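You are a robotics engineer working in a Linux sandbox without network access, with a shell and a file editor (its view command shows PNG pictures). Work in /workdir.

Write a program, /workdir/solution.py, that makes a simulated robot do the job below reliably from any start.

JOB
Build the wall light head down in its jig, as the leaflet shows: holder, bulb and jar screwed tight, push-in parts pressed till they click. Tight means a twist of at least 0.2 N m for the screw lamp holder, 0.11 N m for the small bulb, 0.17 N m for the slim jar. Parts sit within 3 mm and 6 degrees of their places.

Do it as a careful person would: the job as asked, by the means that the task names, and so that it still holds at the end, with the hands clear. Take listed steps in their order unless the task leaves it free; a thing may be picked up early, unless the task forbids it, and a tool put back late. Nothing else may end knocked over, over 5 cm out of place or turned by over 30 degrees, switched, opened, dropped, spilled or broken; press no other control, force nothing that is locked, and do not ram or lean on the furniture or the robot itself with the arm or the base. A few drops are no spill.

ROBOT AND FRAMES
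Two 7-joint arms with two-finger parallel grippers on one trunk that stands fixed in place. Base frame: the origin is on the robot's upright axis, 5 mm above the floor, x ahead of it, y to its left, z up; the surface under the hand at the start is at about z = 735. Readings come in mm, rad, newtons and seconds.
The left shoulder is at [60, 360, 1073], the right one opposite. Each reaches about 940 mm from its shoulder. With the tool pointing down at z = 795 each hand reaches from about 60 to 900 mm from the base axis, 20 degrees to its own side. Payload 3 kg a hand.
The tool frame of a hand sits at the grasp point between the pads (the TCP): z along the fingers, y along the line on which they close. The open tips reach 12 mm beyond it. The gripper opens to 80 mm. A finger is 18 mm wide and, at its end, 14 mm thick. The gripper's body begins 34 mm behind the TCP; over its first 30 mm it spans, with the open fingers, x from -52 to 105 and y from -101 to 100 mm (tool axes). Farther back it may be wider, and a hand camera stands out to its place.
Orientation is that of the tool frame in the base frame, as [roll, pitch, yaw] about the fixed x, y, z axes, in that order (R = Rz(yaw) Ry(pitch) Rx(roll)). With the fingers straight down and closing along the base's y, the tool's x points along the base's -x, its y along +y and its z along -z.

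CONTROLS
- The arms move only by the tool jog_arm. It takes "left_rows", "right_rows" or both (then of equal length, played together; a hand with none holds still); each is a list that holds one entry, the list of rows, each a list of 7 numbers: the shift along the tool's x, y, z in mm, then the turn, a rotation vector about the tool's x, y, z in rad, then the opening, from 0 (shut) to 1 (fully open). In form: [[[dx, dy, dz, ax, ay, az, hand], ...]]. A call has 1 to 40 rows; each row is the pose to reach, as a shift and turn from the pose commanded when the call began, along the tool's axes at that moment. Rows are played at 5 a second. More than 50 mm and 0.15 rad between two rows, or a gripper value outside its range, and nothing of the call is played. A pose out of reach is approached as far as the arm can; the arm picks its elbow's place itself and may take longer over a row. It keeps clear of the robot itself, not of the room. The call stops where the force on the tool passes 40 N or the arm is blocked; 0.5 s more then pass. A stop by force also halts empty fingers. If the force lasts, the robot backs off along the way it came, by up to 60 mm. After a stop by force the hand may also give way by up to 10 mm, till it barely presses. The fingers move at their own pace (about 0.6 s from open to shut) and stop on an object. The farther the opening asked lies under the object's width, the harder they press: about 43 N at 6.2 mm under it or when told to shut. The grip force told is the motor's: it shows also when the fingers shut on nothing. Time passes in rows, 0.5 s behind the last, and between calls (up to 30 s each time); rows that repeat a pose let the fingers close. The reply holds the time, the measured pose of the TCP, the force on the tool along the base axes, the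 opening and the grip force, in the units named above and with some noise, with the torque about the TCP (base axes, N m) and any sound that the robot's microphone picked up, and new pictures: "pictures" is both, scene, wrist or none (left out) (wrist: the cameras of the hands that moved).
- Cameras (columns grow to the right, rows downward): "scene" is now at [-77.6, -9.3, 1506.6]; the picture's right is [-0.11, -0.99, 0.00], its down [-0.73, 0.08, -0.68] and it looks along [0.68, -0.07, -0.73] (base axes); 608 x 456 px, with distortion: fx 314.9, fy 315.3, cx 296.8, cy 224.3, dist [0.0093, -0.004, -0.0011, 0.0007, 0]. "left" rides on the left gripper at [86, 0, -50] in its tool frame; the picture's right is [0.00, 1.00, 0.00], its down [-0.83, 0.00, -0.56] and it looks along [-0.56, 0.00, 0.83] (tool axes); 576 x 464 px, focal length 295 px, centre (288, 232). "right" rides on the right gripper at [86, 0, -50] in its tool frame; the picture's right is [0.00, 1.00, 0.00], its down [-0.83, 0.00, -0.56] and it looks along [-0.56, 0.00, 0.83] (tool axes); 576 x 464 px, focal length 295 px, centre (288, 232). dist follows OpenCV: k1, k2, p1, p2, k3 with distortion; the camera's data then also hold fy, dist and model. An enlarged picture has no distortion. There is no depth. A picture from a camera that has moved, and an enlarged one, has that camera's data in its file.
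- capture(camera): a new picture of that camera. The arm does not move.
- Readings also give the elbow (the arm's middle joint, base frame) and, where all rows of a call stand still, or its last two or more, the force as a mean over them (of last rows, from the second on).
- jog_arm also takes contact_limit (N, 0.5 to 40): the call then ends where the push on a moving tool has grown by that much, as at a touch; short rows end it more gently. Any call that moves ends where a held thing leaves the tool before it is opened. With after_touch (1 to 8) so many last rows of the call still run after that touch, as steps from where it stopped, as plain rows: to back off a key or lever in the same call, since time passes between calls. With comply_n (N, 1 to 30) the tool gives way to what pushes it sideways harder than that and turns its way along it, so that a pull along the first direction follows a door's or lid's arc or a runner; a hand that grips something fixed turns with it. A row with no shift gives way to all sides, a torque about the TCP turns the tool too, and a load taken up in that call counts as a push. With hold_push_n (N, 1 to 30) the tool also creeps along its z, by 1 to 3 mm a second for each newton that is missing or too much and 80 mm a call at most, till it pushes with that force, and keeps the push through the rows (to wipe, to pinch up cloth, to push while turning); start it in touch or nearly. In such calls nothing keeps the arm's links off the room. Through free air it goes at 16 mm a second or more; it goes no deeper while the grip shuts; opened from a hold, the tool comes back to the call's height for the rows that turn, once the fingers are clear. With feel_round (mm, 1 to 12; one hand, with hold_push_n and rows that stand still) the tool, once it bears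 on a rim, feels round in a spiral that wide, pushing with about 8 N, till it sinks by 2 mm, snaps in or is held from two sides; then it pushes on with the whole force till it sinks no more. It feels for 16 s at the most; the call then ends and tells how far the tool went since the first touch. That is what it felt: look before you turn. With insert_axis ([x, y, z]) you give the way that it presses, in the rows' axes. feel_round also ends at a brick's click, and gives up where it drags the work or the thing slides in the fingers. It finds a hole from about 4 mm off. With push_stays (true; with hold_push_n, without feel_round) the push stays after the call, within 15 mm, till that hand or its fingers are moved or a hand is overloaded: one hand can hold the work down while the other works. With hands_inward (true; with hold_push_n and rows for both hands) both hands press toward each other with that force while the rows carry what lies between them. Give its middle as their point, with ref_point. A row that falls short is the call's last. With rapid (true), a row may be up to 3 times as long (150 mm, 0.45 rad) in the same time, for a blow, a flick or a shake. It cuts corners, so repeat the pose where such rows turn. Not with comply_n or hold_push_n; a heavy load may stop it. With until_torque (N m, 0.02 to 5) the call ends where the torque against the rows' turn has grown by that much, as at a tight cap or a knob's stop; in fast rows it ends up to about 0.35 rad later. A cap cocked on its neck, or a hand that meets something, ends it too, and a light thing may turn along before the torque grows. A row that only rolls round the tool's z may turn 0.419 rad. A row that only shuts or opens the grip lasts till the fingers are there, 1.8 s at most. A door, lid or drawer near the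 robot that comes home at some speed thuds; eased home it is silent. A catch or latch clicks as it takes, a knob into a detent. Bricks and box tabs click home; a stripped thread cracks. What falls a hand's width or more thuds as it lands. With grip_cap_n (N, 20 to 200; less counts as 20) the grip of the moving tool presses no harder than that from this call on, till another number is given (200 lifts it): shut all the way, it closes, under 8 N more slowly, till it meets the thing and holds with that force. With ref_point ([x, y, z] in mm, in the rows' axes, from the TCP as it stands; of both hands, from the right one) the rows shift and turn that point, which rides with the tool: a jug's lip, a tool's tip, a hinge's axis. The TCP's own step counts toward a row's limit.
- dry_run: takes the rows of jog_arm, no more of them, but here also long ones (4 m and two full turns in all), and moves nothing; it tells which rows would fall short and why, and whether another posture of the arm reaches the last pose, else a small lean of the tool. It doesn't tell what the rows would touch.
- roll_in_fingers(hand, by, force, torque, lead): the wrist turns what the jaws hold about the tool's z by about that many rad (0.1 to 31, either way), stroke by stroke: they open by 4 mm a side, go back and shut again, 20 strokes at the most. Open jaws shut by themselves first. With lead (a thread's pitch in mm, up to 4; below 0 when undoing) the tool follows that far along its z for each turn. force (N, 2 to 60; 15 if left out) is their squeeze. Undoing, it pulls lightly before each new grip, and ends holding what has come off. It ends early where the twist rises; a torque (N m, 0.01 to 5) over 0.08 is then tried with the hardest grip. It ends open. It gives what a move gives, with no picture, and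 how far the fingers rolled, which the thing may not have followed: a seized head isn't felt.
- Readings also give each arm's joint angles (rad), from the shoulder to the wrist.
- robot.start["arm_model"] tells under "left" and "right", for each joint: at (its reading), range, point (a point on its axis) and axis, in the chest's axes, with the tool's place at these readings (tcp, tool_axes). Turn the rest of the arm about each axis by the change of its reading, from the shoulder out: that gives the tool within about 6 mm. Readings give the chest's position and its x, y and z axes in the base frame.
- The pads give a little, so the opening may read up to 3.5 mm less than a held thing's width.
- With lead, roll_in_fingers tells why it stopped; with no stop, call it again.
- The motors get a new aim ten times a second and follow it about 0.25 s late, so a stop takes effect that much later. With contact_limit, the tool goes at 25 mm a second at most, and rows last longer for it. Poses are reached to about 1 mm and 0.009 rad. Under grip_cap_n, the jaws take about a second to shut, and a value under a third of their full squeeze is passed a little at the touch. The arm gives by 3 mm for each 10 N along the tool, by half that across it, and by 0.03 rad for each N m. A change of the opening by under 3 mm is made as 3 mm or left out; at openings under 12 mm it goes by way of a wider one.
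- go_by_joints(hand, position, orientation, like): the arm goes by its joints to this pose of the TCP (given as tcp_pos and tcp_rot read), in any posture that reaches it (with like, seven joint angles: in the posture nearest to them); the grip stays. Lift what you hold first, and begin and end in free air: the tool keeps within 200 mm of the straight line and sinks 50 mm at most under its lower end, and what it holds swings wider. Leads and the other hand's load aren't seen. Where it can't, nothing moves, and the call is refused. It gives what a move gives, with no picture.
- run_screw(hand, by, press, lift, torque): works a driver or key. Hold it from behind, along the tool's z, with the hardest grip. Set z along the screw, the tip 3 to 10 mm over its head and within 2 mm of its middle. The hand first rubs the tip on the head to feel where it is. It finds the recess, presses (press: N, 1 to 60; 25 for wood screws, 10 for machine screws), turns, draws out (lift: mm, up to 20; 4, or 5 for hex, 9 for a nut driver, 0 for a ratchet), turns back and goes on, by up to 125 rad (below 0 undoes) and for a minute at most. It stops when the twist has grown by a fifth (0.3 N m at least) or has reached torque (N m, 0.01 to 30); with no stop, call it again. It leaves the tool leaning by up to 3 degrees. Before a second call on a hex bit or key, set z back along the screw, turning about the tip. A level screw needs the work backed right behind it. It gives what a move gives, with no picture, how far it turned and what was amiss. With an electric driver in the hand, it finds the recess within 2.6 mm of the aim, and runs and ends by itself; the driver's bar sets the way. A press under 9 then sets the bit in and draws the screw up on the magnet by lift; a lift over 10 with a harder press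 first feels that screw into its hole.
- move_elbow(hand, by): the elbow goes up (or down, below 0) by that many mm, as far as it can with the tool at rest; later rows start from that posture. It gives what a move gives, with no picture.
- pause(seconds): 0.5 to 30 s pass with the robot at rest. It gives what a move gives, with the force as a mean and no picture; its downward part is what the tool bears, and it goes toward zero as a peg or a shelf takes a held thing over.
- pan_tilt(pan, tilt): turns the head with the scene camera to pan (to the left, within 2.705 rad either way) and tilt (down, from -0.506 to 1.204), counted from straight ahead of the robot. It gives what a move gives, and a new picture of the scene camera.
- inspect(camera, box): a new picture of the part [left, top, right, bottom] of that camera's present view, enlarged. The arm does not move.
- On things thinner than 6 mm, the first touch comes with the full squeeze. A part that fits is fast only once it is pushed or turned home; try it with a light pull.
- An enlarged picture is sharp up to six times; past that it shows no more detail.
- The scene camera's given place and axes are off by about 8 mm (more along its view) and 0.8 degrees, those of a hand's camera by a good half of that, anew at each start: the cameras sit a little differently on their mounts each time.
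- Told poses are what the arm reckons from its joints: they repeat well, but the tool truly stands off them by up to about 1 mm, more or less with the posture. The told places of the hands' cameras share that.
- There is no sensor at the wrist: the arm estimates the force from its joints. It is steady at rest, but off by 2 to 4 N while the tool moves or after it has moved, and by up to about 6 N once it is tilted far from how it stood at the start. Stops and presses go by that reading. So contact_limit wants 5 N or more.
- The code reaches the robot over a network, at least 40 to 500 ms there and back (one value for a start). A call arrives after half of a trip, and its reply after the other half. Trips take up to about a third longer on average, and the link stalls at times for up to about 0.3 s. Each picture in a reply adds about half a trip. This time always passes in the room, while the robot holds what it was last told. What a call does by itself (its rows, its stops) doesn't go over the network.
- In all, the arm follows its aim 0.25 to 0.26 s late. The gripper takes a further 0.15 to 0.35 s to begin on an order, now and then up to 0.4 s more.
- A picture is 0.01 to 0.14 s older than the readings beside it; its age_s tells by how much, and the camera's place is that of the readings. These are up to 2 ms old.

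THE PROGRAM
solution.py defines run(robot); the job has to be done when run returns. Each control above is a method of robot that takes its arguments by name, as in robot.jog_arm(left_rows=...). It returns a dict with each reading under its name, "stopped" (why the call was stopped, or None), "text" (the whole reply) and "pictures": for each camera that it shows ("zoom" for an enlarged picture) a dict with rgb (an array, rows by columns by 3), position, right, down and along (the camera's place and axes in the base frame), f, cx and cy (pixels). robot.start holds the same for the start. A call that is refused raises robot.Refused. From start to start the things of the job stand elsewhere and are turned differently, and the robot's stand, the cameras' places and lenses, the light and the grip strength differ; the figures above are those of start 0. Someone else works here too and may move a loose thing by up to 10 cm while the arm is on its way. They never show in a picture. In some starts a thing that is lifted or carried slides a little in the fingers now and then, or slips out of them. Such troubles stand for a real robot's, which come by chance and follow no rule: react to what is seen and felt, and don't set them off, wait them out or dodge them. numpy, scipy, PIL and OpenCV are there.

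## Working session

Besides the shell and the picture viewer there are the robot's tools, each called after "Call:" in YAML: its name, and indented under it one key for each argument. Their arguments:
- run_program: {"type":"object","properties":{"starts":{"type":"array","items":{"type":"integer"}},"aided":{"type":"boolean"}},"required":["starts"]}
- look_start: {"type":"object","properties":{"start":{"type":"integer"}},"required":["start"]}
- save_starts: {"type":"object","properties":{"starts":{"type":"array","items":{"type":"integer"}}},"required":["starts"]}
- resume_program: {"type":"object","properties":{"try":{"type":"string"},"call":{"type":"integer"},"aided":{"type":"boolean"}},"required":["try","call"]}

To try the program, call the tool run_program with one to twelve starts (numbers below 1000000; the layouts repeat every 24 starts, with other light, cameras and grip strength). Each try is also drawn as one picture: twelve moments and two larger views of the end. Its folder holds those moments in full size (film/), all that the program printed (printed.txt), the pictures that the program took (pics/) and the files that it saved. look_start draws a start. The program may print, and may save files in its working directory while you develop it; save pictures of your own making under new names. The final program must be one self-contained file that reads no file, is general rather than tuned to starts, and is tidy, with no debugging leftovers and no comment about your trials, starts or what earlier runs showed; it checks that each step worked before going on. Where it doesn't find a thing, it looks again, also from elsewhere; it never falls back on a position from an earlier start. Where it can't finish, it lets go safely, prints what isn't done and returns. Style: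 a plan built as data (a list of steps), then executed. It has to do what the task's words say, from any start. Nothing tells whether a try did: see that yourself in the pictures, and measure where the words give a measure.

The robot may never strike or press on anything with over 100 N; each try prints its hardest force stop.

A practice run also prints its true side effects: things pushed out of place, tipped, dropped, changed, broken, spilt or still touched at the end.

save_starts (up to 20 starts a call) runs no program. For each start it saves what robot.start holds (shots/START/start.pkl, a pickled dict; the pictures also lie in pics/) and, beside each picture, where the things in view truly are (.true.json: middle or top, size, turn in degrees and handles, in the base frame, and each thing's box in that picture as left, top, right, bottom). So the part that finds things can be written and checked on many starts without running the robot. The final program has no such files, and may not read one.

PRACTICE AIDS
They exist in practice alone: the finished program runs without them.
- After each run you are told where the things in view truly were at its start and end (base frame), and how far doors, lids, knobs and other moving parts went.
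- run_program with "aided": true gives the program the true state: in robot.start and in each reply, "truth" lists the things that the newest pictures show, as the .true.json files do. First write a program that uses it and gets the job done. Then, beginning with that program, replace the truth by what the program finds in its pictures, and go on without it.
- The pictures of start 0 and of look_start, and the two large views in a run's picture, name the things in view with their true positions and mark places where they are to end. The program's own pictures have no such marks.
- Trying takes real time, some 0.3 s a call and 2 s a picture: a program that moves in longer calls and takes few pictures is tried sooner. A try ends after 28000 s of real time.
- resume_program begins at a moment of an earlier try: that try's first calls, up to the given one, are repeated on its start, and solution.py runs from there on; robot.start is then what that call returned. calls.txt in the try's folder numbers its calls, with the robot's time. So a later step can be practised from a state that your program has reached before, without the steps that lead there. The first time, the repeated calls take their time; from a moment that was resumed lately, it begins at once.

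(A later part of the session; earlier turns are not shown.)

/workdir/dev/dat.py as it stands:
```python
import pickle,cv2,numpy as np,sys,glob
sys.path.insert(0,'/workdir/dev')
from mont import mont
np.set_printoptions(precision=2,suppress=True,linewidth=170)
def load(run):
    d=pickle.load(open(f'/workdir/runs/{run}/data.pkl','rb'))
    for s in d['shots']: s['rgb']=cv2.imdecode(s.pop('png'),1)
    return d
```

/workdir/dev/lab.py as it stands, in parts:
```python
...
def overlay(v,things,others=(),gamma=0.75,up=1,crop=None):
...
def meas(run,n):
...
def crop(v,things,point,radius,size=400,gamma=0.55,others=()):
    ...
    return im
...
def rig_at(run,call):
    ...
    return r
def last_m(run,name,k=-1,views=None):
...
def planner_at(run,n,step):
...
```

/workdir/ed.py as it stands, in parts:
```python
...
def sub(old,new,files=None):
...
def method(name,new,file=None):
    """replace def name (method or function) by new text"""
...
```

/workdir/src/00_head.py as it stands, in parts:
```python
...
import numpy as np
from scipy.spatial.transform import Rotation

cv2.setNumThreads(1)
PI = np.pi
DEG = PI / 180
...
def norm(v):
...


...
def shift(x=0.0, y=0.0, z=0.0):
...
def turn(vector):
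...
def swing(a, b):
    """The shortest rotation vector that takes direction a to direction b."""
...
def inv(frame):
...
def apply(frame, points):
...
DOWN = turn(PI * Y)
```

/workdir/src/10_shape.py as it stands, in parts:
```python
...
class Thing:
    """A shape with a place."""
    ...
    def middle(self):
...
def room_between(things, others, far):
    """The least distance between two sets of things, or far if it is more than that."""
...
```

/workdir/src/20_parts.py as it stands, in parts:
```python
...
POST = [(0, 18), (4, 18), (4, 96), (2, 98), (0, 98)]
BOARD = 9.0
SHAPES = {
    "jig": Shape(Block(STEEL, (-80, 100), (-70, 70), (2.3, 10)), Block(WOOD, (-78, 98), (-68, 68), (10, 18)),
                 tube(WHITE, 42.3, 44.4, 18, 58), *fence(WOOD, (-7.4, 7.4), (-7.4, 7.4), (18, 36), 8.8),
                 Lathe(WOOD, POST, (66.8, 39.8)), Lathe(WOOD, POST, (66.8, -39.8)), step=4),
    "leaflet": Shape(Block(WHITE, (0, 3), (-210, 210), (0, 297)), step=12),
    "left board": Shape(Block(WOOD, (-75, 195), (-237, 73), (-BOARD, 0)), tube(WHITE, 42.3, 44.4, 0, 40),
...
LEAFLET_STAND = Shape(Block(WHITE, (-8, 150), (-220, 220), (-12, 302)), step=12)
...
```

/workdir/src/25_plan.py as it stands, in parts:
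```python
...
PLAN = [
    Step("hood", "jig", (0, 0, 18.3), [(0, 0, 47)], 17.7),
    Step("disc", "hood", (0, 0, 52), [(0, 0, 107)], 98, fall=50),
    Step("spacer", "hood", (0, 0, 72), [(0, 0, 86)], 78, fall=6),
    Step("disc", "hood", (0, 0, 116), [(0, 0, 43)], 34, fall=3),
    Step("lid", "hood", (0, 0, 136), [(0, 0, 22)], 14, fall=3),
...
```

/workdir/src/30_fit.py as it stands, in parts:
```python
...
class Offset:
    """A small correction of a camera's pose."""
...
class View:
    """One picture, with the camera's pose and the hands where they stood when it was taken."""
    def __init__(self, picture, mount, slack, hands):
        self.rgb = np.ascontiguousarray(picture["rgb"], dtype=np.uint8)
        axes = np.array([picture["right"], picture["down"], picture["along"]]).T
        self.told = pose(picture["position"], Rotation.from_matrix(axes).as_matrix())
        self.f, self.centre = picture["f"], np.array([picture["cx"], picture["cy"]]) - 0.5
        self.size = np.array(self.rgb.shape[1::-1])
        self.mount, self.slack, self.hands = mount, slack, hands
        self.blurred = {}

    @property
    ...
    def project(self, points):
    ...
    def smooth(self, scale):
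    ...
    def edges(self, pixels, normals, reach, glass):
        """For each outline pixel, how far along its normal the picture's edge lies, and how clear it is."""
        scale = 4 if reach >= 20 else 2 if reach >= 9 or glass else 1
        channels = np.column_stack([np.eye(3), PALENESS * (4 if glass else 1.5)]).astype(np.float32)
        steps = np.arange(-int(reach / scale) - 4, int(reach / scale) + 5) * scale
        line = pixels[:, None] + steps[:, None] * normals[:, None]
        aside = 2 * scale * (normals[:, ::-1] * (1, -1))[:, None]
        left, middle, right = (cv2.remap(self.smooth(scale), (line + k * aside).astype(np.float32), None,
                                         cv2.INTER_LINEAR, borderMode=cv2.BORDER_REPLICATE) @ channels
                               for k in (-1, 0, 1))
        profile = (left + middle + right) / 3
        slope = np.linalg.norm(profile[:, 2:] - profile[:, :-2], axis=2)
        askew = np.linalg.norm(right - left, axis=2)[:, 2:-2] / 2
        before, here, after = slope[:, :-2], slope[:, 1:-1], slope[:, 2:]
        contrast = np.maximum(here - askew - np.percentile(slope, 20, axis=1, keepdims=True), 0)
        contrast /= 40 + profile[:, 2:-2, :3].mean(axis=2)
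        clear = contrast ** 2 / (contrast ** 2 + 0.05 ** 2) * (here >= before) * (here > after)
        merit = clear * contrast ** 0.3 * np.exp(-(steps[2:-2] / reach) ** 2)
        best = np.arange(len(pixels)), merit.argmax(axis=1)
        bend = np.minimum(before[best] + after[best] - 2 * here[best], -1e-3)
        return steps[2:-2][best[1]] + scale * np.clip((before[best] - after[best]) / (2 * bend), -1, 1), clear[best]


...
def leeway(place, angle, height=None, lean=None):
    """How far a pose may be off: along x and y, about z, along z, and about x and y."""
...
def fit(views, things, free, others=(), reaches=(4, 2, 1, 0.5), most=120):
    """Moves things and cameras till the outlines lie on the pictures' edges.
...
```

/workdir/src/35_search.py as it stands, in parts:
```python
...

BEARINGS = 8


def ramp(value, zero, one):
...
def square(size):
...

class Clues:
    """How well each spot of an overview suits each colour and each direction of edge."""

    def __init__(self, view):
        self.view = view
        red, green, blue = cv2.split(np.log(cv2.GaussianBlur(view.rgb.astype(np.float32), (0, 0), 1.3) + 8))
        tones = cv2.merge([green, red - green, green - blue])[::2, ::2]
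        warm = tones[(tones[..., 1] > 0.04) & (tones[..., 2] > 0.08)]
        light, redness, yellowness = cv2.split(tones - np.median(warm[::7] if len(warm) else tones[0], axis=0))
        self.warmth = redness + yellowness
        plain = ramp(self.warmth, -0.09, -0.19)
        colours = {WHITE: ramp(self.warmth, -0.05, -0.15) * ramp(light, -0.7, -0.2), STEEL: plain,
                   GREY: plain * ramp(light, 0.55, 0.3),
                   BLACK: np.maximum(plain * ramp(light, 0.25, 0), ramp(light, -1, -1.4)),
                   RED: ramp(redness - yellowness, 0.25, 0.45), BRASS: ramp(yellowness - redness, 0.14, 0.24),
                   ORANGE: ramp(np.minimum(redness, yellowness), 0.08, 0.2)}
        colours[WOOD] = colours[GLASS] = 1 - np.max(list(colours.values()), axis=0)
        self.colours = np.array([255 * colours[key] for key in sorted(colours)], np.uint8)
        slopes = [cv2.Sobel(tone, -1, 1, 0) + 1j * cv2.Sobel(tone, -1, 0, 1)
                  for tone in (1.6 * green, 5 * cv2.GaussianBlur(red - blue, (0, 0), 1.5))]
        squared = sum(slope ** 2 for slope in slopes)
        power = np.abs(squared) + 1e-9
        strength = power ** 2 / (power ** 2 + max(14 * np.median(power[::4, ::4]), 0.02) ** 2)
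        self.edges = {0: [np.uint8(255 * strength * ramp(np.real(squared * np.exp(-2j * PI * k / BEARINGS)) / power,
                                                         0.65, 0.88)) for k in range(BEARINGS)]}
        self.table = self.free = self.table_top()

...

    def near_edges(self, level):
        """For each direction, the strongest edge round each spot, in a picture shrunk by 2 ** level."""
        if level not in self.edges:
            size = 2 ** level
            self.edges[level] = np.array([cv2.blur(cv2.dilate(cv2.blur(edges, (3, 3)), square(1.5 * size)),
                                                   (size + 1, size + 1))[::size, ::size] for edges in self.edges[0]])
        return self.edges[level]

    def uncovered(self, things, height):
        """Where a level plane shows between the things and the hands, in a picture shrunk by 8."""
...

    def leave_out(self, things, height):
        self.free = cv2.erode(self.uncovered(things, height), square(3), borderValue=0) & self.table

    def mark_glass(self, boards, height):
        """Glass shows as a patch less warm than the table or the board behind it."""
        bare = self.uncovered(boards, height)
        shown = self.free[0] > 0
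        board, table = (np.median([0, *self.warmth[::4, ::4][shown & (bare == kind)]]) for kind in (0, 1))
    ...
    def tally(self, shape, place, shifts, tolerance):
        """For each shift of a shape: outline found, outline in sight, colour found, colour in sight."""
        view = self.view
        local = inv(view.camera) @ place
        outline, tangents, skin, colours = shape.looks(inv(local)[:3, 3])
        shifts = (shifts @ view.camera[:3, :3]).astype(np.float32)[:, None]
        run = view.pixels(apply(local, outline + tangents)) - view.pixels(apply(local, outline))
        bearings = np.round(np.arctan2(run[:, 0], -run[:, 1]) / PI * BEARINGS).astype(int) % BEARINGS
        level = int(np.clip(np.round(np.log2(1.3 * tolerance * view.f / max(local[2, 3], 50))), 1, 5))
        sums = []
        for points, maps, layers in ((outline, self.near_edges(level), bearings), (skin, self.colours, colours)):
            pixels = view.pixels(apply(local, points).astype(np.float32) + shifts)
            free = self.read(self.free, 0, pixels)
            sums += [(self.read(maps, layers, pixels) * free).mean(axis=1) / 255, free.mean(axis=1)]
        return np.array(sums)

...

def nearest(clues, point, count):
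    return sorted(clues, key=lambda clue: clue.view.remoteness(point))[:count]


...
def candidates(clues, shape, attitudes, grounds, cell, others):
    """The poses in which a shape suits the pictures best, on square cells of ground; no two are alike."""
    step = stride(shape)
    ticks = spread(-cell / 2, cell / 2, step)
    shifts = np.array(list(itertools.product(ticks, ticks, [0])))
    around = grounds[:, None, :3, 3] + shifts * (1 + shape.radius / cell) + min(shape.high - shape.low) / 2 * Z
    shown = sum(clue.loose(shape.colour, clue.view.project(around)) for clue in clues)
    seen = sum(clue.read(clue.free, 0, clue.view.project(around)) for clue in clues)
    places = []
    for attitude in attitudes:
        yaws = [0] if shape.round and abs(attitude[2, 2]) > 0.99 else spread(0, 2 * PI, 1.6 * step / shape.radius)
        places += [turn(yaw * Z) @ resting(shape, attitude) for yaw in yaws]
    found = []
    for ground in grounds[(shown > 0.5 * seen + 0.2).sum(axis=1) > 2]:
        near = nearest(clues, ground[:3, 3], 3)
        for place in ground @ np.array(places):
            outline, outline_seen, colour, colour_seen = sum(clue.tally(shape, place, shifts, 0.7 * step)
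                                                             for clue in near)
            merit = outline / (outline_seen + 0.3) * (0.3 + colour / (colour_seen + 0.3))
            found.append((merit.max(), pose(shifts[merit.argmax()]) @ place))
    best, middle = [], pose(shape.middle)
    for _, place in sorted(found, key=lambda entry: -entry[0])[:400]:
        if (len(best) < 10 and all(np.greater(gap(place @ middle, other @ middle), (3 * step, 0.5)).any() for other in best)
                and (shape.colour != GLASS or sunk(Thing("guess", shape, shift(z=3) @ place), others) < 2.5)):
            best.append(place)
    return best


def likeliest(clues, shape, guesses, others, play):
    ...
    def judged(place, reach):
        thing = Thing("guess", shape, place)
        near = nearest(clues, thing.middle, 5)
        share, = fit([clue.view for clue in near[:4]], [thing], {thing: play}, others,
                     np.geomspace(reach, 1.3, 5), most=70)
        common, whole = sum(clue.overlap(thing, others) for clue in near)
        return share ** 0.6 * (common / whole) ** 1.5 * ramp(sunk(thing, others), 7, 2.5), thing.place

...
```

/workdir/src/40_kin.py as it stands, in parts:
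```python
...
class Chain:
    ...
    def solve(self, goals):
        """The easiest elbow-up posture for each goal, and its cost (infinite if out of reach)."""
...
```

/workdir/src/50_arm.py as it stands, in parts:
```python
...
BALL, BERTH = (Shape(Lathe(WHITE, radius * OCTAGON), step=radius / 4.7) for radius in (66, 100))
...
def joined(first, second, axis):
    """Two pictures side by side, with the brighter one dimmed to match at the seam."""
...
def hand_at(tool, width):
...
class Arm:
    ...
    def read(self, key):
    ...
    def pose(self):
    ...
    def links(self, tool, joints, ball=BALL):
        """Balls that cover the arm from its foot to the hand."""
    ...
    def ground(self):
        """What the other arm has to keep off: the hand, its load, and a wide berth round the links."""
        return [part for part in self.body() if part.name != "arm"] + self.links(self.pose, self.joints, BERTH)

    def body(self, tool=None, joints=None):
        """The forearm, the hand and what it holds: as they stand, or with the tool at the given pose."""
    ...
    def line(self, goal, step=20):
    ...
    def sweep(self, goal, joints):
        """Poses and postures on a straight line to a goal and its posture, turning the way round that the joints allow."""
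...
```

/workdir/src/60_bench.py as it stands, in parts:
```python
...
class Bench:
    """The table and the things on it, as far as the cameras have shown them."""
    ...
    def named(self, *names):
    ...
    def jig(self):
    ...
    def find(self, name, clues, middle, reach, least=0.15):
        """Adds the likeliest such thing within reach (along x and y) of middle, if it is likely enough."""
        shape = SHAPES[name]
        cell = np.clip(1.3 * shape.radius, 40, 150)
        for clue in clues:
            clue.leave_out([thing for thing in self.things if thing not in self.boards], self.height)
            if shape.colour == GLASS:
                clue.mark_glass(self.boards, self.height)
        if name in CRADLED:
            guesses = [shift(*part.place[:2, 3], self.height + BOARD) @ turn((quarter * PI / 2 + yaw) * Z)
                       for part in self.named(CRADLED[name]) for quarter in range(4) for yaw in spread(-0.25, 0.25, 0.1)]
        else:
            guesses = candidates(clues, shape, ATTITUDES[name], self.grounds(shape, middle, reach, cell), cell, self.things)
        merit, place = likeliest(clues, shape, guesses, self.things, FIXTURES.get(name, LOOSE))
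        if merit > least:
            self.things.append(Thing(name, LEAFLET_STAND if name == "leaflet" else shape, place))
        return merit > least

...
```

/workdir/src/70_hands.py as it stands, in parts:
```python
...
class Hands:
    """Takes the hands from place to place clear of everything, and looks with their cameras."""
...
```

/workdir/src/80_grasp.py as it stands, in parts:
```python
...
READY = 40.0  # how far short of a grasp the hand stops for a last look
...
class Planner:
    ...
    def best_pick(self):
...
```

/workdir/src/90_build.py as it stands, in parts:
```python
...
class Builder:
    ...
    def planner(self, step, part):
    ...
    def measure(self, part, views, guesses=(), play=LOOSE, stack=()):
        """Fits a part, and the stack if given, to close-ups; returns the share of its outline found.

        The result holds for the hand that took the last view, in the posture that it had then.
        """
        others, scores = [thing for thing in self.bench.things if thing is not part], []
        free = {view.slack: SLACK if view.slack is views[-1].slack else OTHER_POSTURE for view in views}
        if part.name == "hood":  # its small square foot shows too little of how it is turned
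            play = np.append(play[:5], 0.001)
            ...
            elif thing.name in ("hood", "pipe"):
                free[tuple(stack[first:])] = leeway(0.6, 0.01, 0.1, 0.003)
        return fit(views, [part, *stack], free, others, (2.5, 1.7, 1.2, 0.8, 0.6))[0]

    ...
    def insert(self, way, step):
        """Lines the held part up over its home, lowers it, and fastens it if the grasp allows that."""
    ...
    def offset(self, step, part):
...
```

```bash
cd /workdir && cat >> dev/lab.py <<'E'
def overviews(run,lo,hi,state=0):
    """Views of the overviews that a run took between two calls"""
    st=pickle.load(open(f'/workdir/runs/{run}/state{state}.pkl','rb')); M=[Offset(),Offset()]
    for m,p in zip(M,st['mounts']): m.place=p
    V=[]; k=lo; P=lambda k:f'/workdir/runs/{run}/pics/{k:03d}_zoom.'
    while k<=hi:
        if all(os.path.exists(P(k+i)+'json') for i in range(4)) and abs(json.load(open(P(k)+'json'))['cx']-576)<9 and abs(json.load(open(P(k+3)+'json'))['cx'])<9:
            j=json.load(open(P(k)+'json')); t=[cv2.imread(P(k+i)+'png')[...,::-1] for i in range(4)]
            j['rgb']=joined(joined(t[0],t[1],1),joined(t[2],t[3],1),0); r=rig_at(run,k)
            a=int(np.argmin([norm(a.eye-j['position']) for a in r.arms]))
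            v=View(j,M[a],Offset(),[p for a in r.arms for p in hand_at(a.pose,a.width)]); v.i=k; V.append(v); k+=4
        else: k+=1
    return V
def bench_at(run,state):
    d=pickle.load(open(f'/workdir/runs/{run}/state{state}.pkl','rb')); b=Bench()
    b.things=[Thing(a,LEAFLET_STAND if a=='leaflet' else SHAPES[a],p) for a,p in d['things']]; b.stack=[b.things[k] for k in d['stack']]; b.height=d['height']; return b
E
cat > /tmp/h.py <<'E'
exec(open('/workdir/dev/lab.py').read())
V=overviews('019_start47',12,128); b=bench_at('019_start47',0); print([v.i for v in V])
b.named('leaflet')[0].shape=SHAPES['leaflet']
ims=[cv2.resize(overlay(v,b.named('leaflet','disc','jig'),b.things),None,fx=.55,fy=.55,interpolation=cv2.INTER_AREA) for v in (V[1],V[3],V[6],V[16])]
cv2.imwrite('/tmp/o.png',np.vstack([np.hstack(ims[:2]),np.hstack(ims[2:])]))
E
python3 /tmp/h.py
```

```text
[21, 28, 36, 52, 75, 82, 99, 122]Traceback (most recent call last):
  File "/tmp/h.py", line 4, in <module>
    ims=[cv2.resize(overlay(v,b.named('leaflet','disc','jig'),b.things),None,fx=.55,fy=.55,interpolation=cv2.INTER_AREA) for v in (V[1],V[3],V[6],V[16])]
                                                                                                                                                  ~^^^^
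IndexError: list index out of range
```

View /tmp/o.png

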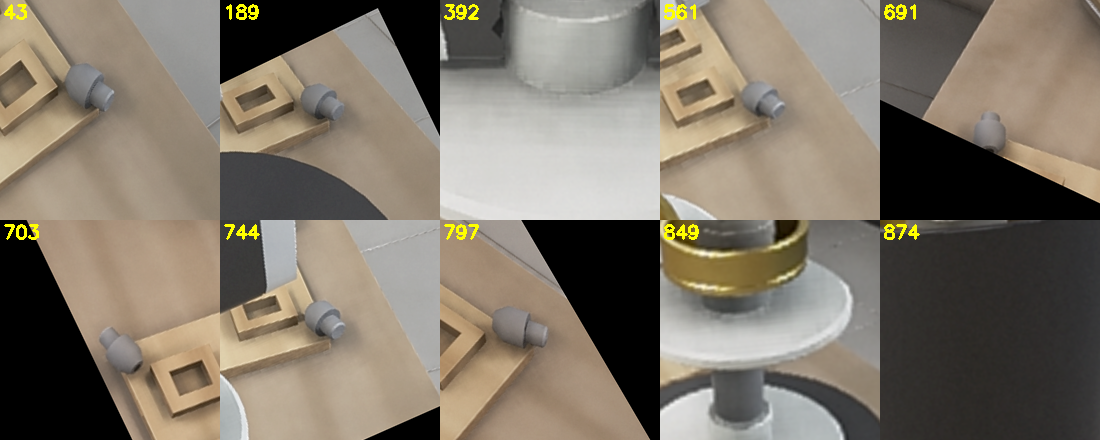

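```bash
cd /workdir && ls runs/019_start47/pics | grep png | sed 's/_zoom.png//' | sort -n | head -75 | tr '\n' ' '; sed -i 's/(V\[1\],V\[3\],V\[6\],V\[16\])/(V[0],V[3],V[5],V[7])/' /tmp/h.py; python3 /tmp/h.py
```

```text
000_left.png 000_right.png 000_scene.png 011 012 013 014 021 022 023 024 028 029 030 031 036 037 038 039 043 044 045 047 052 053 054 055 059 060 061 063 066 067 069 070 075 076 077 078 082 083 084 085 091 092 094 095 099 100 101 102 107 108 109 111 114 115 117 118 122 123 124 125 130 131 132 133 137 138 139 140 143 144 146 147 [21, 28, 36, 52, 75, 82, 99, 122]
```

View /tmp/o.png

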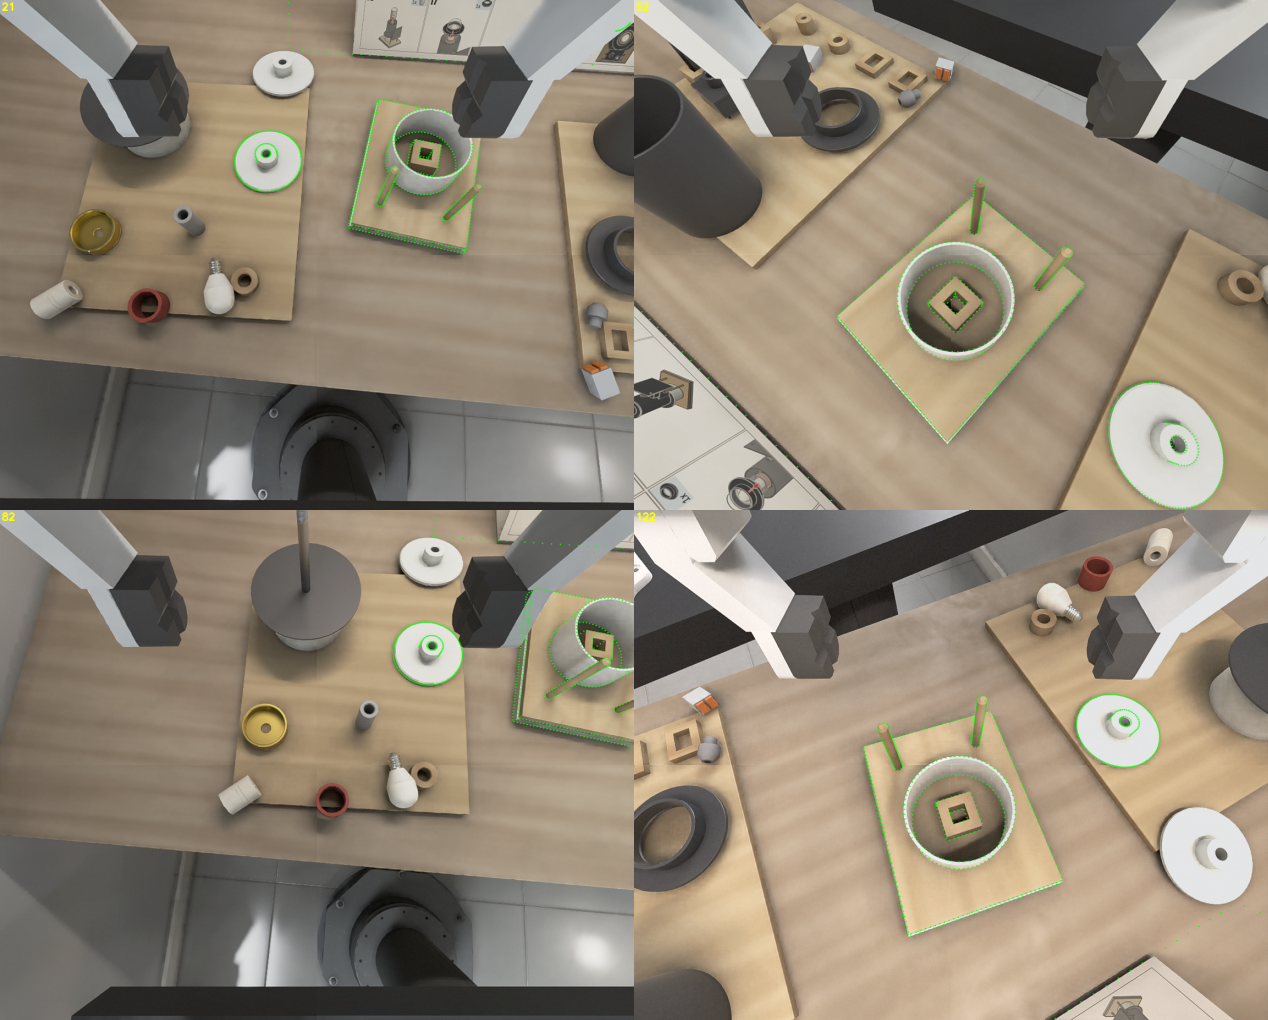

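```bash
cd /workdir && for f in runs/01[0359]*/log.txt; do echo -n "$(echo $f | sed -E 's/.*start([0-9]+).*/\1/') $(grep -m1 'find leaflet' $f | sed -E 's/.*leaflet//') ; "; done; echo; cat > /tmp/h.py <<'E'
exec(open('/workdir/dev/lab.py').read())
ims=[]; seen=set()
for f in sorted(glob.glob('/workdir/runs/*/found.pkl'))[::-1]:
    n=int(f.split('start')[1].split('/')[0])
    if n%24 in seen: continue
    seen.add(n%24); d=dict(pickle.load(open(f,'rb'))); p=os.path.dirname(f)+'/pics/000_scene.'
    j=json.load(open(p+'json')); j['rgb']=cv2.imread(p+'png')[...,::-1]; v=View(j,Offset(),Offset(),[])
    im=np.ascontiguousarray(v.rgb[...,::-1]); q=v.project(apply(d['leaflet'],[(0,-210,0),(0,210,0),(0,210,297),(0,-210,297)]))
    cv2.polylines(im,[np.int32(q*16)],True,(0,255,0),1,cv2.LINE_AA,4); c=v.project(d['jig'][:3,3]+(280,0,80))
    im=cv2.getRectSubPix(im,(220,160),tuple(map(float,c))); cv2.putText(im,str(n),(3,18),0,0.6,(0,255,255),2); ims.append(im)
ims+=[ims[0]*0]*(-len(ims)%6)
cv2.imwrite('/tmp/o.png',np.vstack([np.hstack(ims[k:k+6]) for k in range(0,len(ims),6)]))
E
python3 /tmp/h.py
```

```text
12  0.57 <893.9 52.7 747.5|5.2 28.1 -10.6> ; 13  0.38 <801.3 81.3 754.1|-1.4 28.8 2.7> ; 14  0.53 <858.1 -87.8 741.0|0.1 29.2 -0.4> ; 15  0.59 <815.3 90.3 743.4|-1.1 28.9 2.1> ; 14  0.52 <858.0 -87.7 740.8|0.2 29.3 -0.4> ; 15  0.59 <815.4 90.4 742.9|-1.1 28.8 2.1> ; 16  0.42 <747.9 -281.2 741.1|1.1 29.2 -2.0> ; 18  0.55 <924.5 -9.5 747.2|-2.7 28.8 5.2> ; 19  0.48 <796.4 99.6 738.7|-3.2 28.9 5.9> ; 20  0.55 <871.3 197.3 754.4|-1.4 28.6 2.8> ; 24  ; 26  ; 28  0.37 <744.2 -83.9 736.4|-1.0 28.7 1.9> ; 30  0.55 <786.4 74.9 743.7|2.6 28.7 -5.2> ; 32  0.50 <956.6 25.2 742.6|-0.9 28.7 1.8> ; 34  ; 35  0.56 <910.6 -277.6 736.0|-6.0 28.0 12.2> ; 38  0.53 <857.8 -88.5 737.4|0.2 29.0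 -0.4> ; 41  0.56 <916.8 80.6 743.0|0.1 28.7 -0.1> ; 45  0.48 <917.7 -35.8 752.3|3.8 29.2 -7.4> ; 46  0.56 <795.7 118.8 754.1|-4.2 28.5 8.6> ; 47  0.33 <726.1 -125.7 744.3|2.3 28.7 -4.5> ; 
```

View /tmp/o.png

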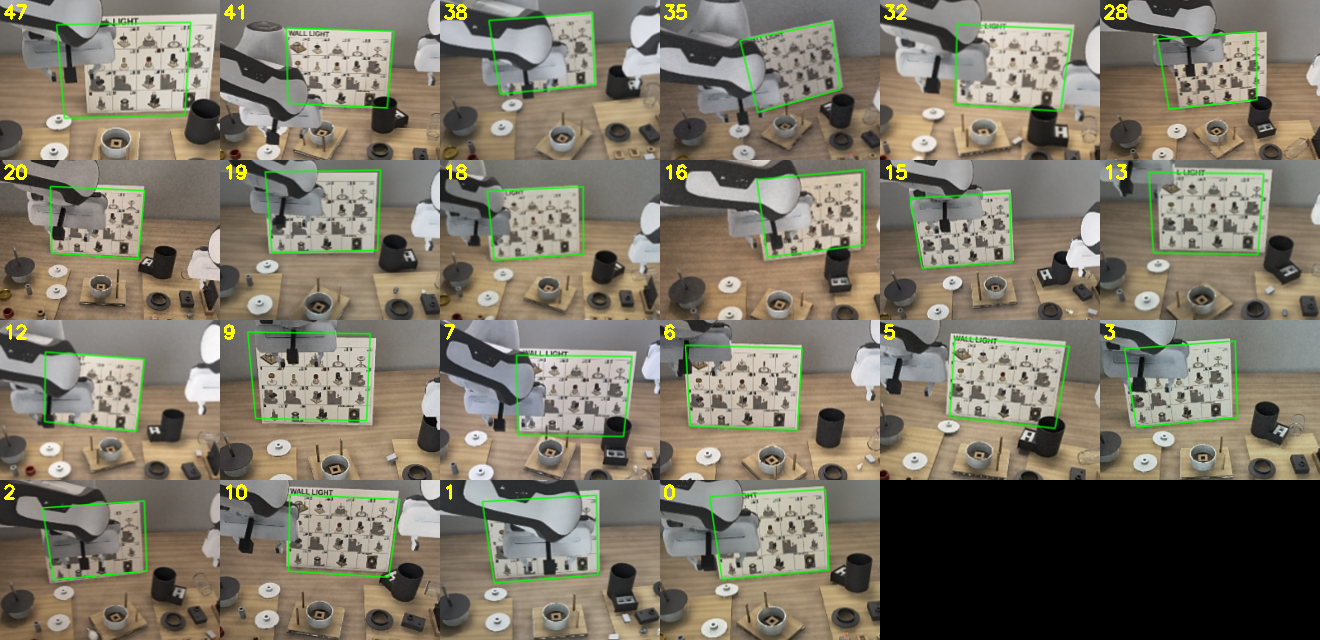

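```bash
cd /workdir && python3 - <<'E'
import glob,re,collections,numpy as np
d=collections.defaultdict(list)
for f in glob.glob('runs/01[359]*/log.txt'):
    t=open(f).read().split('===== step')[0]
    for n,m in re.findall(r'find ([a-z ]+) ([\d.]+)',t): d[n].append(float(m))
for n,v in d.items(): print(n,sorted(v)[:4],np.median(v),end=' | ')
E
cat ed.py
```

```text
jig [0.42, 0.51, 0.52, 0.6] 0.675 | leaflet [0.33, 0.37, 0.38, 0.42] 0.53 | hood [0.65, 0.65, 0.66, 0.67] 0.75 | left board [0.43, 0.44, 0.45, 0.46] 0.49 | pipe [0.61, 0.64, 0.64, 0.65] 0.67 | plate [0.45, 0.47, 0.48, 0.49] 0.51 | right board [0.57, 0.57, 0.58, 0.58] 0.6 | disc [0.28, 0.71, 0.75, 0.75] 0.81 | collar [0.69, 0.71, 0.71, 0.72] 0.75 | cover [0.58, 0.69, 0.7, 0.7] 0.74 | lid [0.5, 0.59, 0.6, 0.61] 0.72 | sleeve [0.56, 0.69, 0.69, 0.69] 0.73 | bulb [0.58, 0.59, 0.6, 0.61] 0.65 | holder [0.39, 0.41, 0.42, 0.5] 0.5700000000000001 | spacer [0.6, 0.63, 0.64, 0.65] 0.665 | connector [0.37, 0.37, 0.38, 0.39] 0.59 | grommet [0.55, 0.57, 0.57, 0.57] 0.63 | pin [0.35, 0.41, 0.43, 0.44] 0.5 | jar [0.48, 0.48, 0.5, 0.53] 0.57 | import glob
def sub(old,new,files=None):
    hits=[f for f in (files or sorted(glob.glob('/workdir/src/*.py'))+['/workdir/dev/hook.py']) if old in open(f).read()]
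    n=sum(open(f).read().count(old) for f in hits)
    if n!=1: print('!!! matches',n,old[:70]); return
    s=open(hits[0]).read(); open(hits[0],'w').write(s.replace(old,new))
def method(name,new,file=None):
    """replace def name (method or function) by new text"""
    import re
    hits=[(f,m) for f in sorted(glob.glob(f'/workdir/src/{file or ""}*.py')) for m in re.finditer(r'^( *)def '+name+r'\(',open(f).read(),re.M)]
    if len(hits)!=1: print('!!! defs',len(hits),name); return
    f,m=hits[0]; s=open(f).read(); lines=s[m.start():].split('\n'); k=1
    while k<len(lines) and (not lines[k].strip() or len(lines[k])-len(lines[k].lstrip())>len(m.group(1))): k+=1
    while not lines[k-1].strip(): k-=1
    rest='\n'.join(lines[k:])
    open(f,'w').write(s[:m.start()]+(new.strip('\n')+'\n'+rest if new else rest.lstrip('\n')))
```

```bash
cd /workdir && grep -E "^ *[0-9]+ +(pick_up|WOULD|TROUBLE)" runs/019_start28/log.txt | awk '$1>973 && $1<1100' | sed -E 's/  +/ /g' | cut -c1-120 | grep -v "191\.\|192\." | head -24; cat > /tmp/h.py <<'E'
exec(open('/workdir/dev/lab.py').read())
B,p,V,P=planner_at('019_start28',58,9); B.rig=rig_at('019_start28',989); H=B.hands=Hands(B.rig,B.bench); P=B.planner(PLAN[9],p)
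w=P.best_pick(); a=w.arm; goal=w.tool@shift(z=-READY); print(a.name,w.cost,a.pose[:3,3],a.other.pose[:3,3], p.place.round(2))
(q,),(c,)=a.chain.solve(goal); print(q,c)
poses,post=a.sweep(goal,q)
for t,j in list(zip(poses,post))[-14::3]:
    r=[(round(room_between([x],[y],50)),i,k) for i,x in enumerate(a.body(t,j)) for k,y in enumerate(a.other.ground())]; print(t[:3,3],sorted(r)[:3])
print([t.middle.round() for t in a.other.ground()])
for tl in (0,.2,.4,-.2,-.4): print(tl,[a.other.chain.solve(pose(goal[:3,3],turn(tl*Y)@turn(s*Z)@DOWN))[1].round(1)[0] for s in (0,1.57,3.14,-1.57)])
print(a.chain.low,a.chain.high)
cv2.imwrite('/tmp/o.png',np.hstack([crop(v,[p],p.middle,45,300) for v in V]))
E
python3 /tmp/h.py | sed 's/array//g; s/np.float64//g'
```

```text
 986 pick_up (12.37 left <283.1 -280.4 750.0|-0.8 -16.7 -87.2> (G(w20 t-90 z16) 29.52 <0.0 -1.3 0.1|-12.6 0.0 0.0>)) con
 989 TROUBLE take there is no free way for the left hand
 999 pick_up (14.04 left <283.6 -279.4 749.8|-0.2 -17.1 93.1> (G(w20 t90 z16) 29.52 <0.0 1.3 0.1|12.6 0.0 0.0>)) connect
1002 TROUBLE take there is no free way for the left hand
1013 pick_up (15.08 left <283.5 -279.7 749.8|-0.2 -16.9 -86.9> (G(w20 t-90 z16) 29.52 <0.0 -1.3 0.1|-12.6 0.0 0.0>)) con
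1016 TROUBLE take there is no free way for the left hand
1026 pick_up (15.97 right <283.6 -279.5 749.8|-0.1 -17.0 93.1> (G(w20 t90 z16) 29.52 <0.0 1.3 0.1|12.6 0.0 0.0>)) connec
1028 TROUBLE take there is no free way for the right hand
1038 pick_up (13.86 left <283.4 -280.6 750.5|-0.2 -16.2 93.0> (G(w20 t90 z16) 29.52 <0.0 1.3 0.1|12.6 0.0 0.0>)) connect
1040 TROUBLE take there is no free way for the left hand
1051 pick_up (15.86 right <283.6 -279.5 749.7|-0.1 -17.2 -87.0> (G(w20 t-90 z16) 29.52 <0.0 -1.3 0.1|-12.6 0.0 0.0>)) co
1054 TROUBLE take there is no free way for the right hand
1059 WOULD MEET right <195.6 -253.0 797.7|-77.1 -30.7 -153.7>
1065 pick_up (14.96 left <283.4 -280.6 750.4|-0.2 -16.1 -87.0> (G(w20 t-90 z16) 29.52 <0.0 -1.3 0.1|-12.6 0.0 0.0>)) con
1067 TROUBLE take there is no free way for the left hand
1075 WOULD MEET right <206.1 -327.4 860.9|58.0 28.0 115.9>
1078 pick_up (3.61 right <286.9 -504.1 775.4|12.9 14.9 165.4> (G(w18.8 t16 z44) 32.80 <0.0 0.0 0.0|0.0 0.0 0.0>)) cover
left 12.222171763337505 [ 503.3  442.2 1042.9] [ 505.  -597.2 1045.7] [[   0.49   -0.87   -0.05  287.85]
 [  -0.     -0.06    1.   -296.5 ]
 [  -0.87   -0.49   -0.03  740.82]
 [   0.      0.      0.      1.  ]]
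[ 1.29  0.76 -0.01  1.74 -0.49  0.6  -2.98] 0.1942490284183462
[365.76  13.44 891.76] [(50, 0, 0), (50, 0, 1), (50, 0, 2)]
[344.04 -54.26 867.89] [(50, 0, 0), (50, 0, 1), (50, 0, 2)]
[ 322.32 -121.96  844.03] [(50, 0, 0), (50, 0, 1), (50, 0, 2)]
[ 300.61 -189.66  820.16] [(50, 0, 0), (50, 0, 1), (50, 0, 2)]
[ 278.89 -257.36  796.3 ] [(10, 2, 3), (13, 15, 4), (13, 15, 5)]
[([ 507., -544., 1056.]), ([ 507., -650., 1057.]), ([ 509., -597., 1195.]), ([  60., -360.,  873.]), ([  60., -360.,  973.]), ([  60., -360., 1073.]), ([  85., -372., 1178.]), ([ 110., -384., 1284.]), ([ 134., -397., 1389.]), ([ 201., -429., 1364.]), ([ 267., -462., 1339.]), ([ 334., -495., 1314.]), ([ 401., -528., 1289.]), ([ 486., -520., 1261.]), ([ 450., -602., 1268.]), ([ 555., -596., 1286.])]
0 [(inf), (inf), (inf), (inf)]
0.2 [(inf), (inf), (inf), (inf)]
0.4 [(1.9), (1.9), (2.0), (2.1)]
-0.2 [(inf), (inf), (inf), (inf)]
-0.4 [(inf), (inf), (inf), (3.6)]
[-2.86 -1.73 -2.86  0.1  -2.86 -0.58 -3.65] [2.86 1.73 2.86 3.04 2.86 3.12 2.08]
```

```bash
cd /workdir && cat > /tmp/e.py <<'E'
import sys; sys.path.insert(0,'/workdir')
from ed import *
# memory
sub("        self.blurred = {}\n","")
method('smooth','')
sub('''        left, middle, right = (cv2.remap(self.smooth(scale), (line + k * aside).astype(np.float32), None,
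''','''        low, high = np.maximum([line.min(axis=(0, 1)) - 5 * scale, line.max(axis=(0, 1)) + 6 * scale], 0).astype(int)
        patch = cv2.GaussianBlur(self.rgb[low[1]:high[1], low[0]:high[0]], (0, 0), 0.7 * scale)
        left, middle, right = (cv2.remap(patch, (line + k * aside - low).astype(np.float32), None,
''')
sub('''        self.edges = {0: [np.uint8(255 * strength * ramp(np.real(squared * np.exp(-2j * PI * k / BEARINGS)) / power,
                                                         0.65, 0.88)) for k in range(BEARINGS)]}
''','''        edges = [np.uint8(255 * strength * ramp(np.real(squared * np.exp(-2j * PI * k / BEARINGS)) / power, 0.65, 0.88))
                 for k in range(BEARINGS)]
        self.edges = {level: np.array([widened(layer, 2 ** level) for layer in edges]) for level in range(1, 6)}
''')
method('near_edges','')
sub("self.near_edges(level)","self.edges[level]")
sub('''class Clues:
''','''def widened(edges, size):
    """The strongest edge round each spot, in a picture shrunk by size."""
    return cv2.blur(cv2.dilate(cv2.blur(edges, (3, 3)), square(1.5 * size)), (size + 1, size + 1))[::size, ::size]


class Clues:
''')
sub('''[part for part in self.body() if part.name != "arm"] + self.links(self.pose, self.joints, BERTH)''','''self.body() + self.links(self.pose, self.joints, BERTH)[4:]''')
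sub("the hand, its load, and a wide berth round the links.","this one, with a wide berth round its elbow and forearm.")
E
python3 /tmp/e.py; cat > /tmp/h.py <<'E'
exec(open('/workdir/dev/lab.py').read())
src=open('/workdir/src/90_build.py').read()
for run in ('019_start32','019_start41','019_start35'):
  n=last_m(run,'holder')
  for lean in (0.003,0.01,0.03):
    exec(src.replace('leeway(0.6, 0.01, 0.1, 0.003)',f'leeway(0.6, 0.01, 0.1, {lean})'))
    B,p,V=meas(run,n); sh=B.measure(p,V,[],leeway(2,0.05,4,0.03),B.bench.stack[:-1]); h=B.bench.stack[1]
    print(run,n,lean,round(sh,2),B.offset(PLAN[5],p)[:3,3],'hood lean',swing(Z,h.place[:3,2])[:2]/DEG,'in jig',(inv(B.bench.jig.place)@h.place)[:3,3])
  print([(t.name,(inv(h.place)@t.place)[:3,3].round(1).tolist()) for t in B.bench.stack[2:]])
E
python3 /tmp/h.py; grep -E "verify" -B1 runs/019_start32/log.txt | head -15 | grep -v "^--" | cut -c1-130
```

```text
 168    m005 hood 4 share 0.90 moved [-0.7  0.4 -0.4] 0.4deg truth err [-0.2  0.4 -0.2] tilt 0.3/0
 168    verify 0.90 <0.2 0.1 -0.1|0.4 -0.0 0.1>
 215    m010 disc 4 share 0.91 moved [ 0.1  0.1 -0. ] 0.2deg truth err [ 0.3  0.4 -0.2] tilt 0.4/0
 215    verify 0.91 <-0.1 0.3 0.1|0.1 -0.1 0.0>
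 262    m015 spacer 4 share 0.82 moved [-0.2  0.8 -0. ] 0.2deg truth err [-0.2  0.3 -0.2] tilt 0.2/0
 262    verify 0.82 <-0.1 -0.6 0.4|0.0 -0.0 0.0>
 308    m020 disc 4 share 0.89 moved [-0.4  0.   0.2] 0.0deg truth err [-0.3  0.8 -0.2] tilt 0.3/0
 308    verify 0.89 <-0.2 -0.1 0.3|0.0 0.1 0.0>
 357    m025 lid 4 share 0.89 moved [-0.3 -0.1  0.3] 0.2deg truth err [-0.1  0.6 -0.5] tilt 0.3/0
 357    verify 0.89 <0.2 -0.3 0.2|-0.1 -0.0 -0.0>Traceback (most recent call last):
  File "/tmp/h.py", line 7, in <module>
    B,p,V=meas(run,n); sh=B.measure(p,V,[],leeway(2,0.05,4,0.03),B.bench.stack[:-1]); h=B.bench.stack[1]
          ~~~~^^^^^^^
  File "<string>", line 71, in meas
FileNotFoundError: [Errno 2] No such file or directory: '/workdir/runs/<function run at 0x7f5e301cf060>/m/065.pkl'
```

```bash
cd /workdir && sed -i 's/\brun\b/rn/g' /tmp/h.py && python3 /tmp/h.py
```

```text
019_start32 65 0.003 0.92 [-0.87 -0.21  0.24] hood lean [-0.46  0.42] in jig [ 0.3  0.8 18.3]
019_start32 65 0.01 0.92 [-0.9  -0.21  0.2 ] hood lean [-0.44  0.54] in jig [ 0.38  0.96 18.3 ]
019_start32 65 0.03 0.92 [-0.9  -0.21  0.21] hood lean [-0.43  0.55] in jig [ 0.39  0.99 18.3 ]
[('disc', [-0.3, 0.2, 52.1]), ('spacer', [-0.3, -0.5, 72.4]), ('disc', [-0.2, 0.1, 116.3]), ('lid', [0.3, 0.2, 136.2]), ('holder', [0.5, 0.8, 139.2])]
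019_start41 34 0.003 0.89 [-1.22 -0.95  1.36] hood lean [ 0.1  -0.22] in jig [-0.12 -0.17 18.25]
019_start41 34 0.01 0.89 [-1.18 -0.94  1.31] hood lean [ 0.2  -0.26] in jig [-0.1  -0.34 18.26]
019_start41 34 0.03 0.89 [-1.16 -0.93  1.3 ] hood lean [ 0.21 -0.27] in jig [-0.1  -0.36 18.26]
[('disc', [-0.3, 0.3, 52.1]), ('spacer', [0.5, 0.4, 72.4]), ('disc', [0.5, -0.4, 116.3]), ('lid', [-0.3, 0.3, 136.3]), ('holder', [1.4, 0.6, 140.3])]
019_start35 32 0.003 0.87 [0.42 0.16 0.39] hood lean [ 0.24 -0.17] in jig [ 0.34  0.24 18.23]
019_start35 32 0.01 0.87 [0.42 0.16 0.4 ] hood lean [ 0.24 -0.14] in jig [ 0.31  0.19 18.23]
019_start35 32 0.03 0.87 [0.42 0.16 0.4 ] hood lean [ 0.24 -0.14] in jig [ 0.31  0.18 18.23]
[('disc', [0.1, -0.5, 52.1]), ('spacer', [-0.1, 0.5, 72.4]), ('disc', [0.3, 0.5, 116.2]), ('lid', [-0.1, -0.2, 136.2]), ('holder', [-0.3, 0.4, 139.4])]
```

```bash
cd /workdir && cat > /tmp/e.py <<'E'
import sys; sys.path.insert(0,'/workdir')
from ed import *
sub("from scipy.spatial.transform import Rotation\n","from scipy.spatial import ConvexHull\nfrom scipy.spatial.transform import Rotation\n")
sub('''def nearest(clues, point, count):''','''def tumbled(shape):
    """All the attitudes in which a shape may come to rest after a fall."""
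    planes, centre = ConvexHull(shape.edges[:, :3]).equations, shape.skin[:, :3].mean(axis=0)
    heights = -planes @ [*centre, 1]
    downs = []
    for k in heights.argsort():
        normal = planes[k, :3]
        down = np.array([0, -norm(normal[:2]), normal[2]]) if shape.round else normal
        if ((planes @ [*centre + heights[k] * normal, 1]).max() < 0.02 * shape.radius
                and all(down @ other < 0.96 for other in downs)):
            downs.append(down)
    return [turn(swing(down - 1e-6 * Y, -Z)) for down in downs]


def nearest(clues, point, count):''')
sub('''        near = nearest(clues, ground[:3, 3], 3)''','''        near = nearest(clues, ground[:3, 3], 3 if shape.radius < LARGE else 9)''')
sub('''        near = nearest(clues, thing.middle, 5)
        share, = fit([clue.view for clue in near[:4]], [thing], {thing: play}, others,
                     np.geomspace(reach, 1.3, 5), most=70)
''','''        near = nearest(clues, thing.middle, 5 if shape.radius < LARGE else 12)
        share, = fit([clue.view for clue in near], [thing], {thing: play}, others, np.geomspace(reach, 1.3, 5), most=70)
''')
sub("BEARINGS = 8\n","BEARINGS = 8\nLARGE = 230.0  # a thing of this radius shows only in part in each overview\n")
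method('leave_out','''
    def leave_out(self, things, height):
        """Keeps the search off known things, but not off the platforms, on which parts may lie."""
        shown = [self.uncovered([thing], height + 1 + PLATFORMS.get(thing.name, 0)) for thing in things if thing.name in PLATFORMS]
        shown.append(self.uncovered([thing for thing in things if thing.name not in PLATFORMS], height))
        self.free = cv2.erode(np.min(shown, axis=0), square(3), borderValue=0) & self.table
''')
sub("BOARD = 9.0\n",'BOARD = 9.0\nPLATFORMS = {"jig": 18.0, "left board": BOARD, "right board": BOARD}\n')
E
echo skip; cat > /tmp/h.py <<'E'
exec(open('/workdir/dev/lab.py').read())
for n in dict.fromkeys(s.part for s in PLAN):
    t=time.time(); A=tumbled(SHAPES[n]); print(n,[(round(np.arccos(np.clip(a[2,2],-1,1))/DEG),round(np.arctan2(-a[2,1],-a[2,0])/DEG)) if not SHAPES[n].round else round(np.arccos(np.clip(a[2,2],-1,1))/DEG) for a in A])
E
python3 - <<'E'
s=open('/tmp/e.py').read()
i=s.index("method('leave_out'"); j=s.index('sub("BOARD = 9.0')
s=s[:i]+'''method('leave_out',"""
    def leave_out(self, things, height):
        \\"\\"\\"Keeps the search off known things, but not off the platforms, on which parts may lie.\\"\\"\\"
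        shown = (self.uncovered([thing for thing in things if thing.name not in PLATFORMS], height)
                 & self.uncovered([thing for thing in things if thing.name == "jig"], height + PLATFORMS["jig"] + 1))
        self.free = cv2.erode(shown, square(3), borderValue=0) & self.table
""")
'''+s[j:]
open('/tmp/e.py','w').write(s)
E
python3 /tmp/e.py; python3 /tmp/h.py
```

```text
skip
hood [(42, -180), (42, 0), (42, 90), (42, -90), (42, -25), (42, 115), (42, -65), (42, -155), (42, 25), (42, 65), (42, 155), (42, -115), (0, -90), (121, 90), (121, -90), (121, -150), (121, -180), (121, -120), (121, 150), (121, 0), (121, -60), (121, -30), (121, 60), (121, 120), (121, 30), (90, 173), (90, 48), (90, -148), (90, -7), (90, -120), (90, -97), (90, -28), (90, 134), (90, 85), (90, 111), (90, -168), (90, 30), (90, -60), (90, 155), (90, 12), (90, -78), (90, 67), (180, -90)]
disc [0, 180, 90]
spacer [90, 180, 0]
lid [0, 180, 90]
holder [90, 0, 180]
sleeve [180, 0, 90]
pipe [(90, 88), (90, -88), (0, -90), (90, -126), (90, 126), (90, -146), (90, 146), (124, 0), (90, 165), (90, -165), (127, 23), (127, -23), (120, 54), (120, -54), (180, -90)]
connector [(90, 0), (90, -180), (90, -90), (90, 90), (180, -90), (0, -90)]
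cover [(0, -90), (163, 90), (90, 0), (90, -180), (159, 24), (159, 156), (137, 0), (137, -180), (56, 0), (56, -180), (134, -90), (90, -90), (63, -90), (90, 90), (63, 90)]
grommet [90, 68, 180, 0]
plate [(90, 0), (78, -180), (90, -166), (0, -90), (90, 90), (90, -90), (180, -90)]
pin [90, 74, 180, 0]
bulb [74, 180, 0]
jar [90, 180, 0]
collar [0, 180, 90]
```

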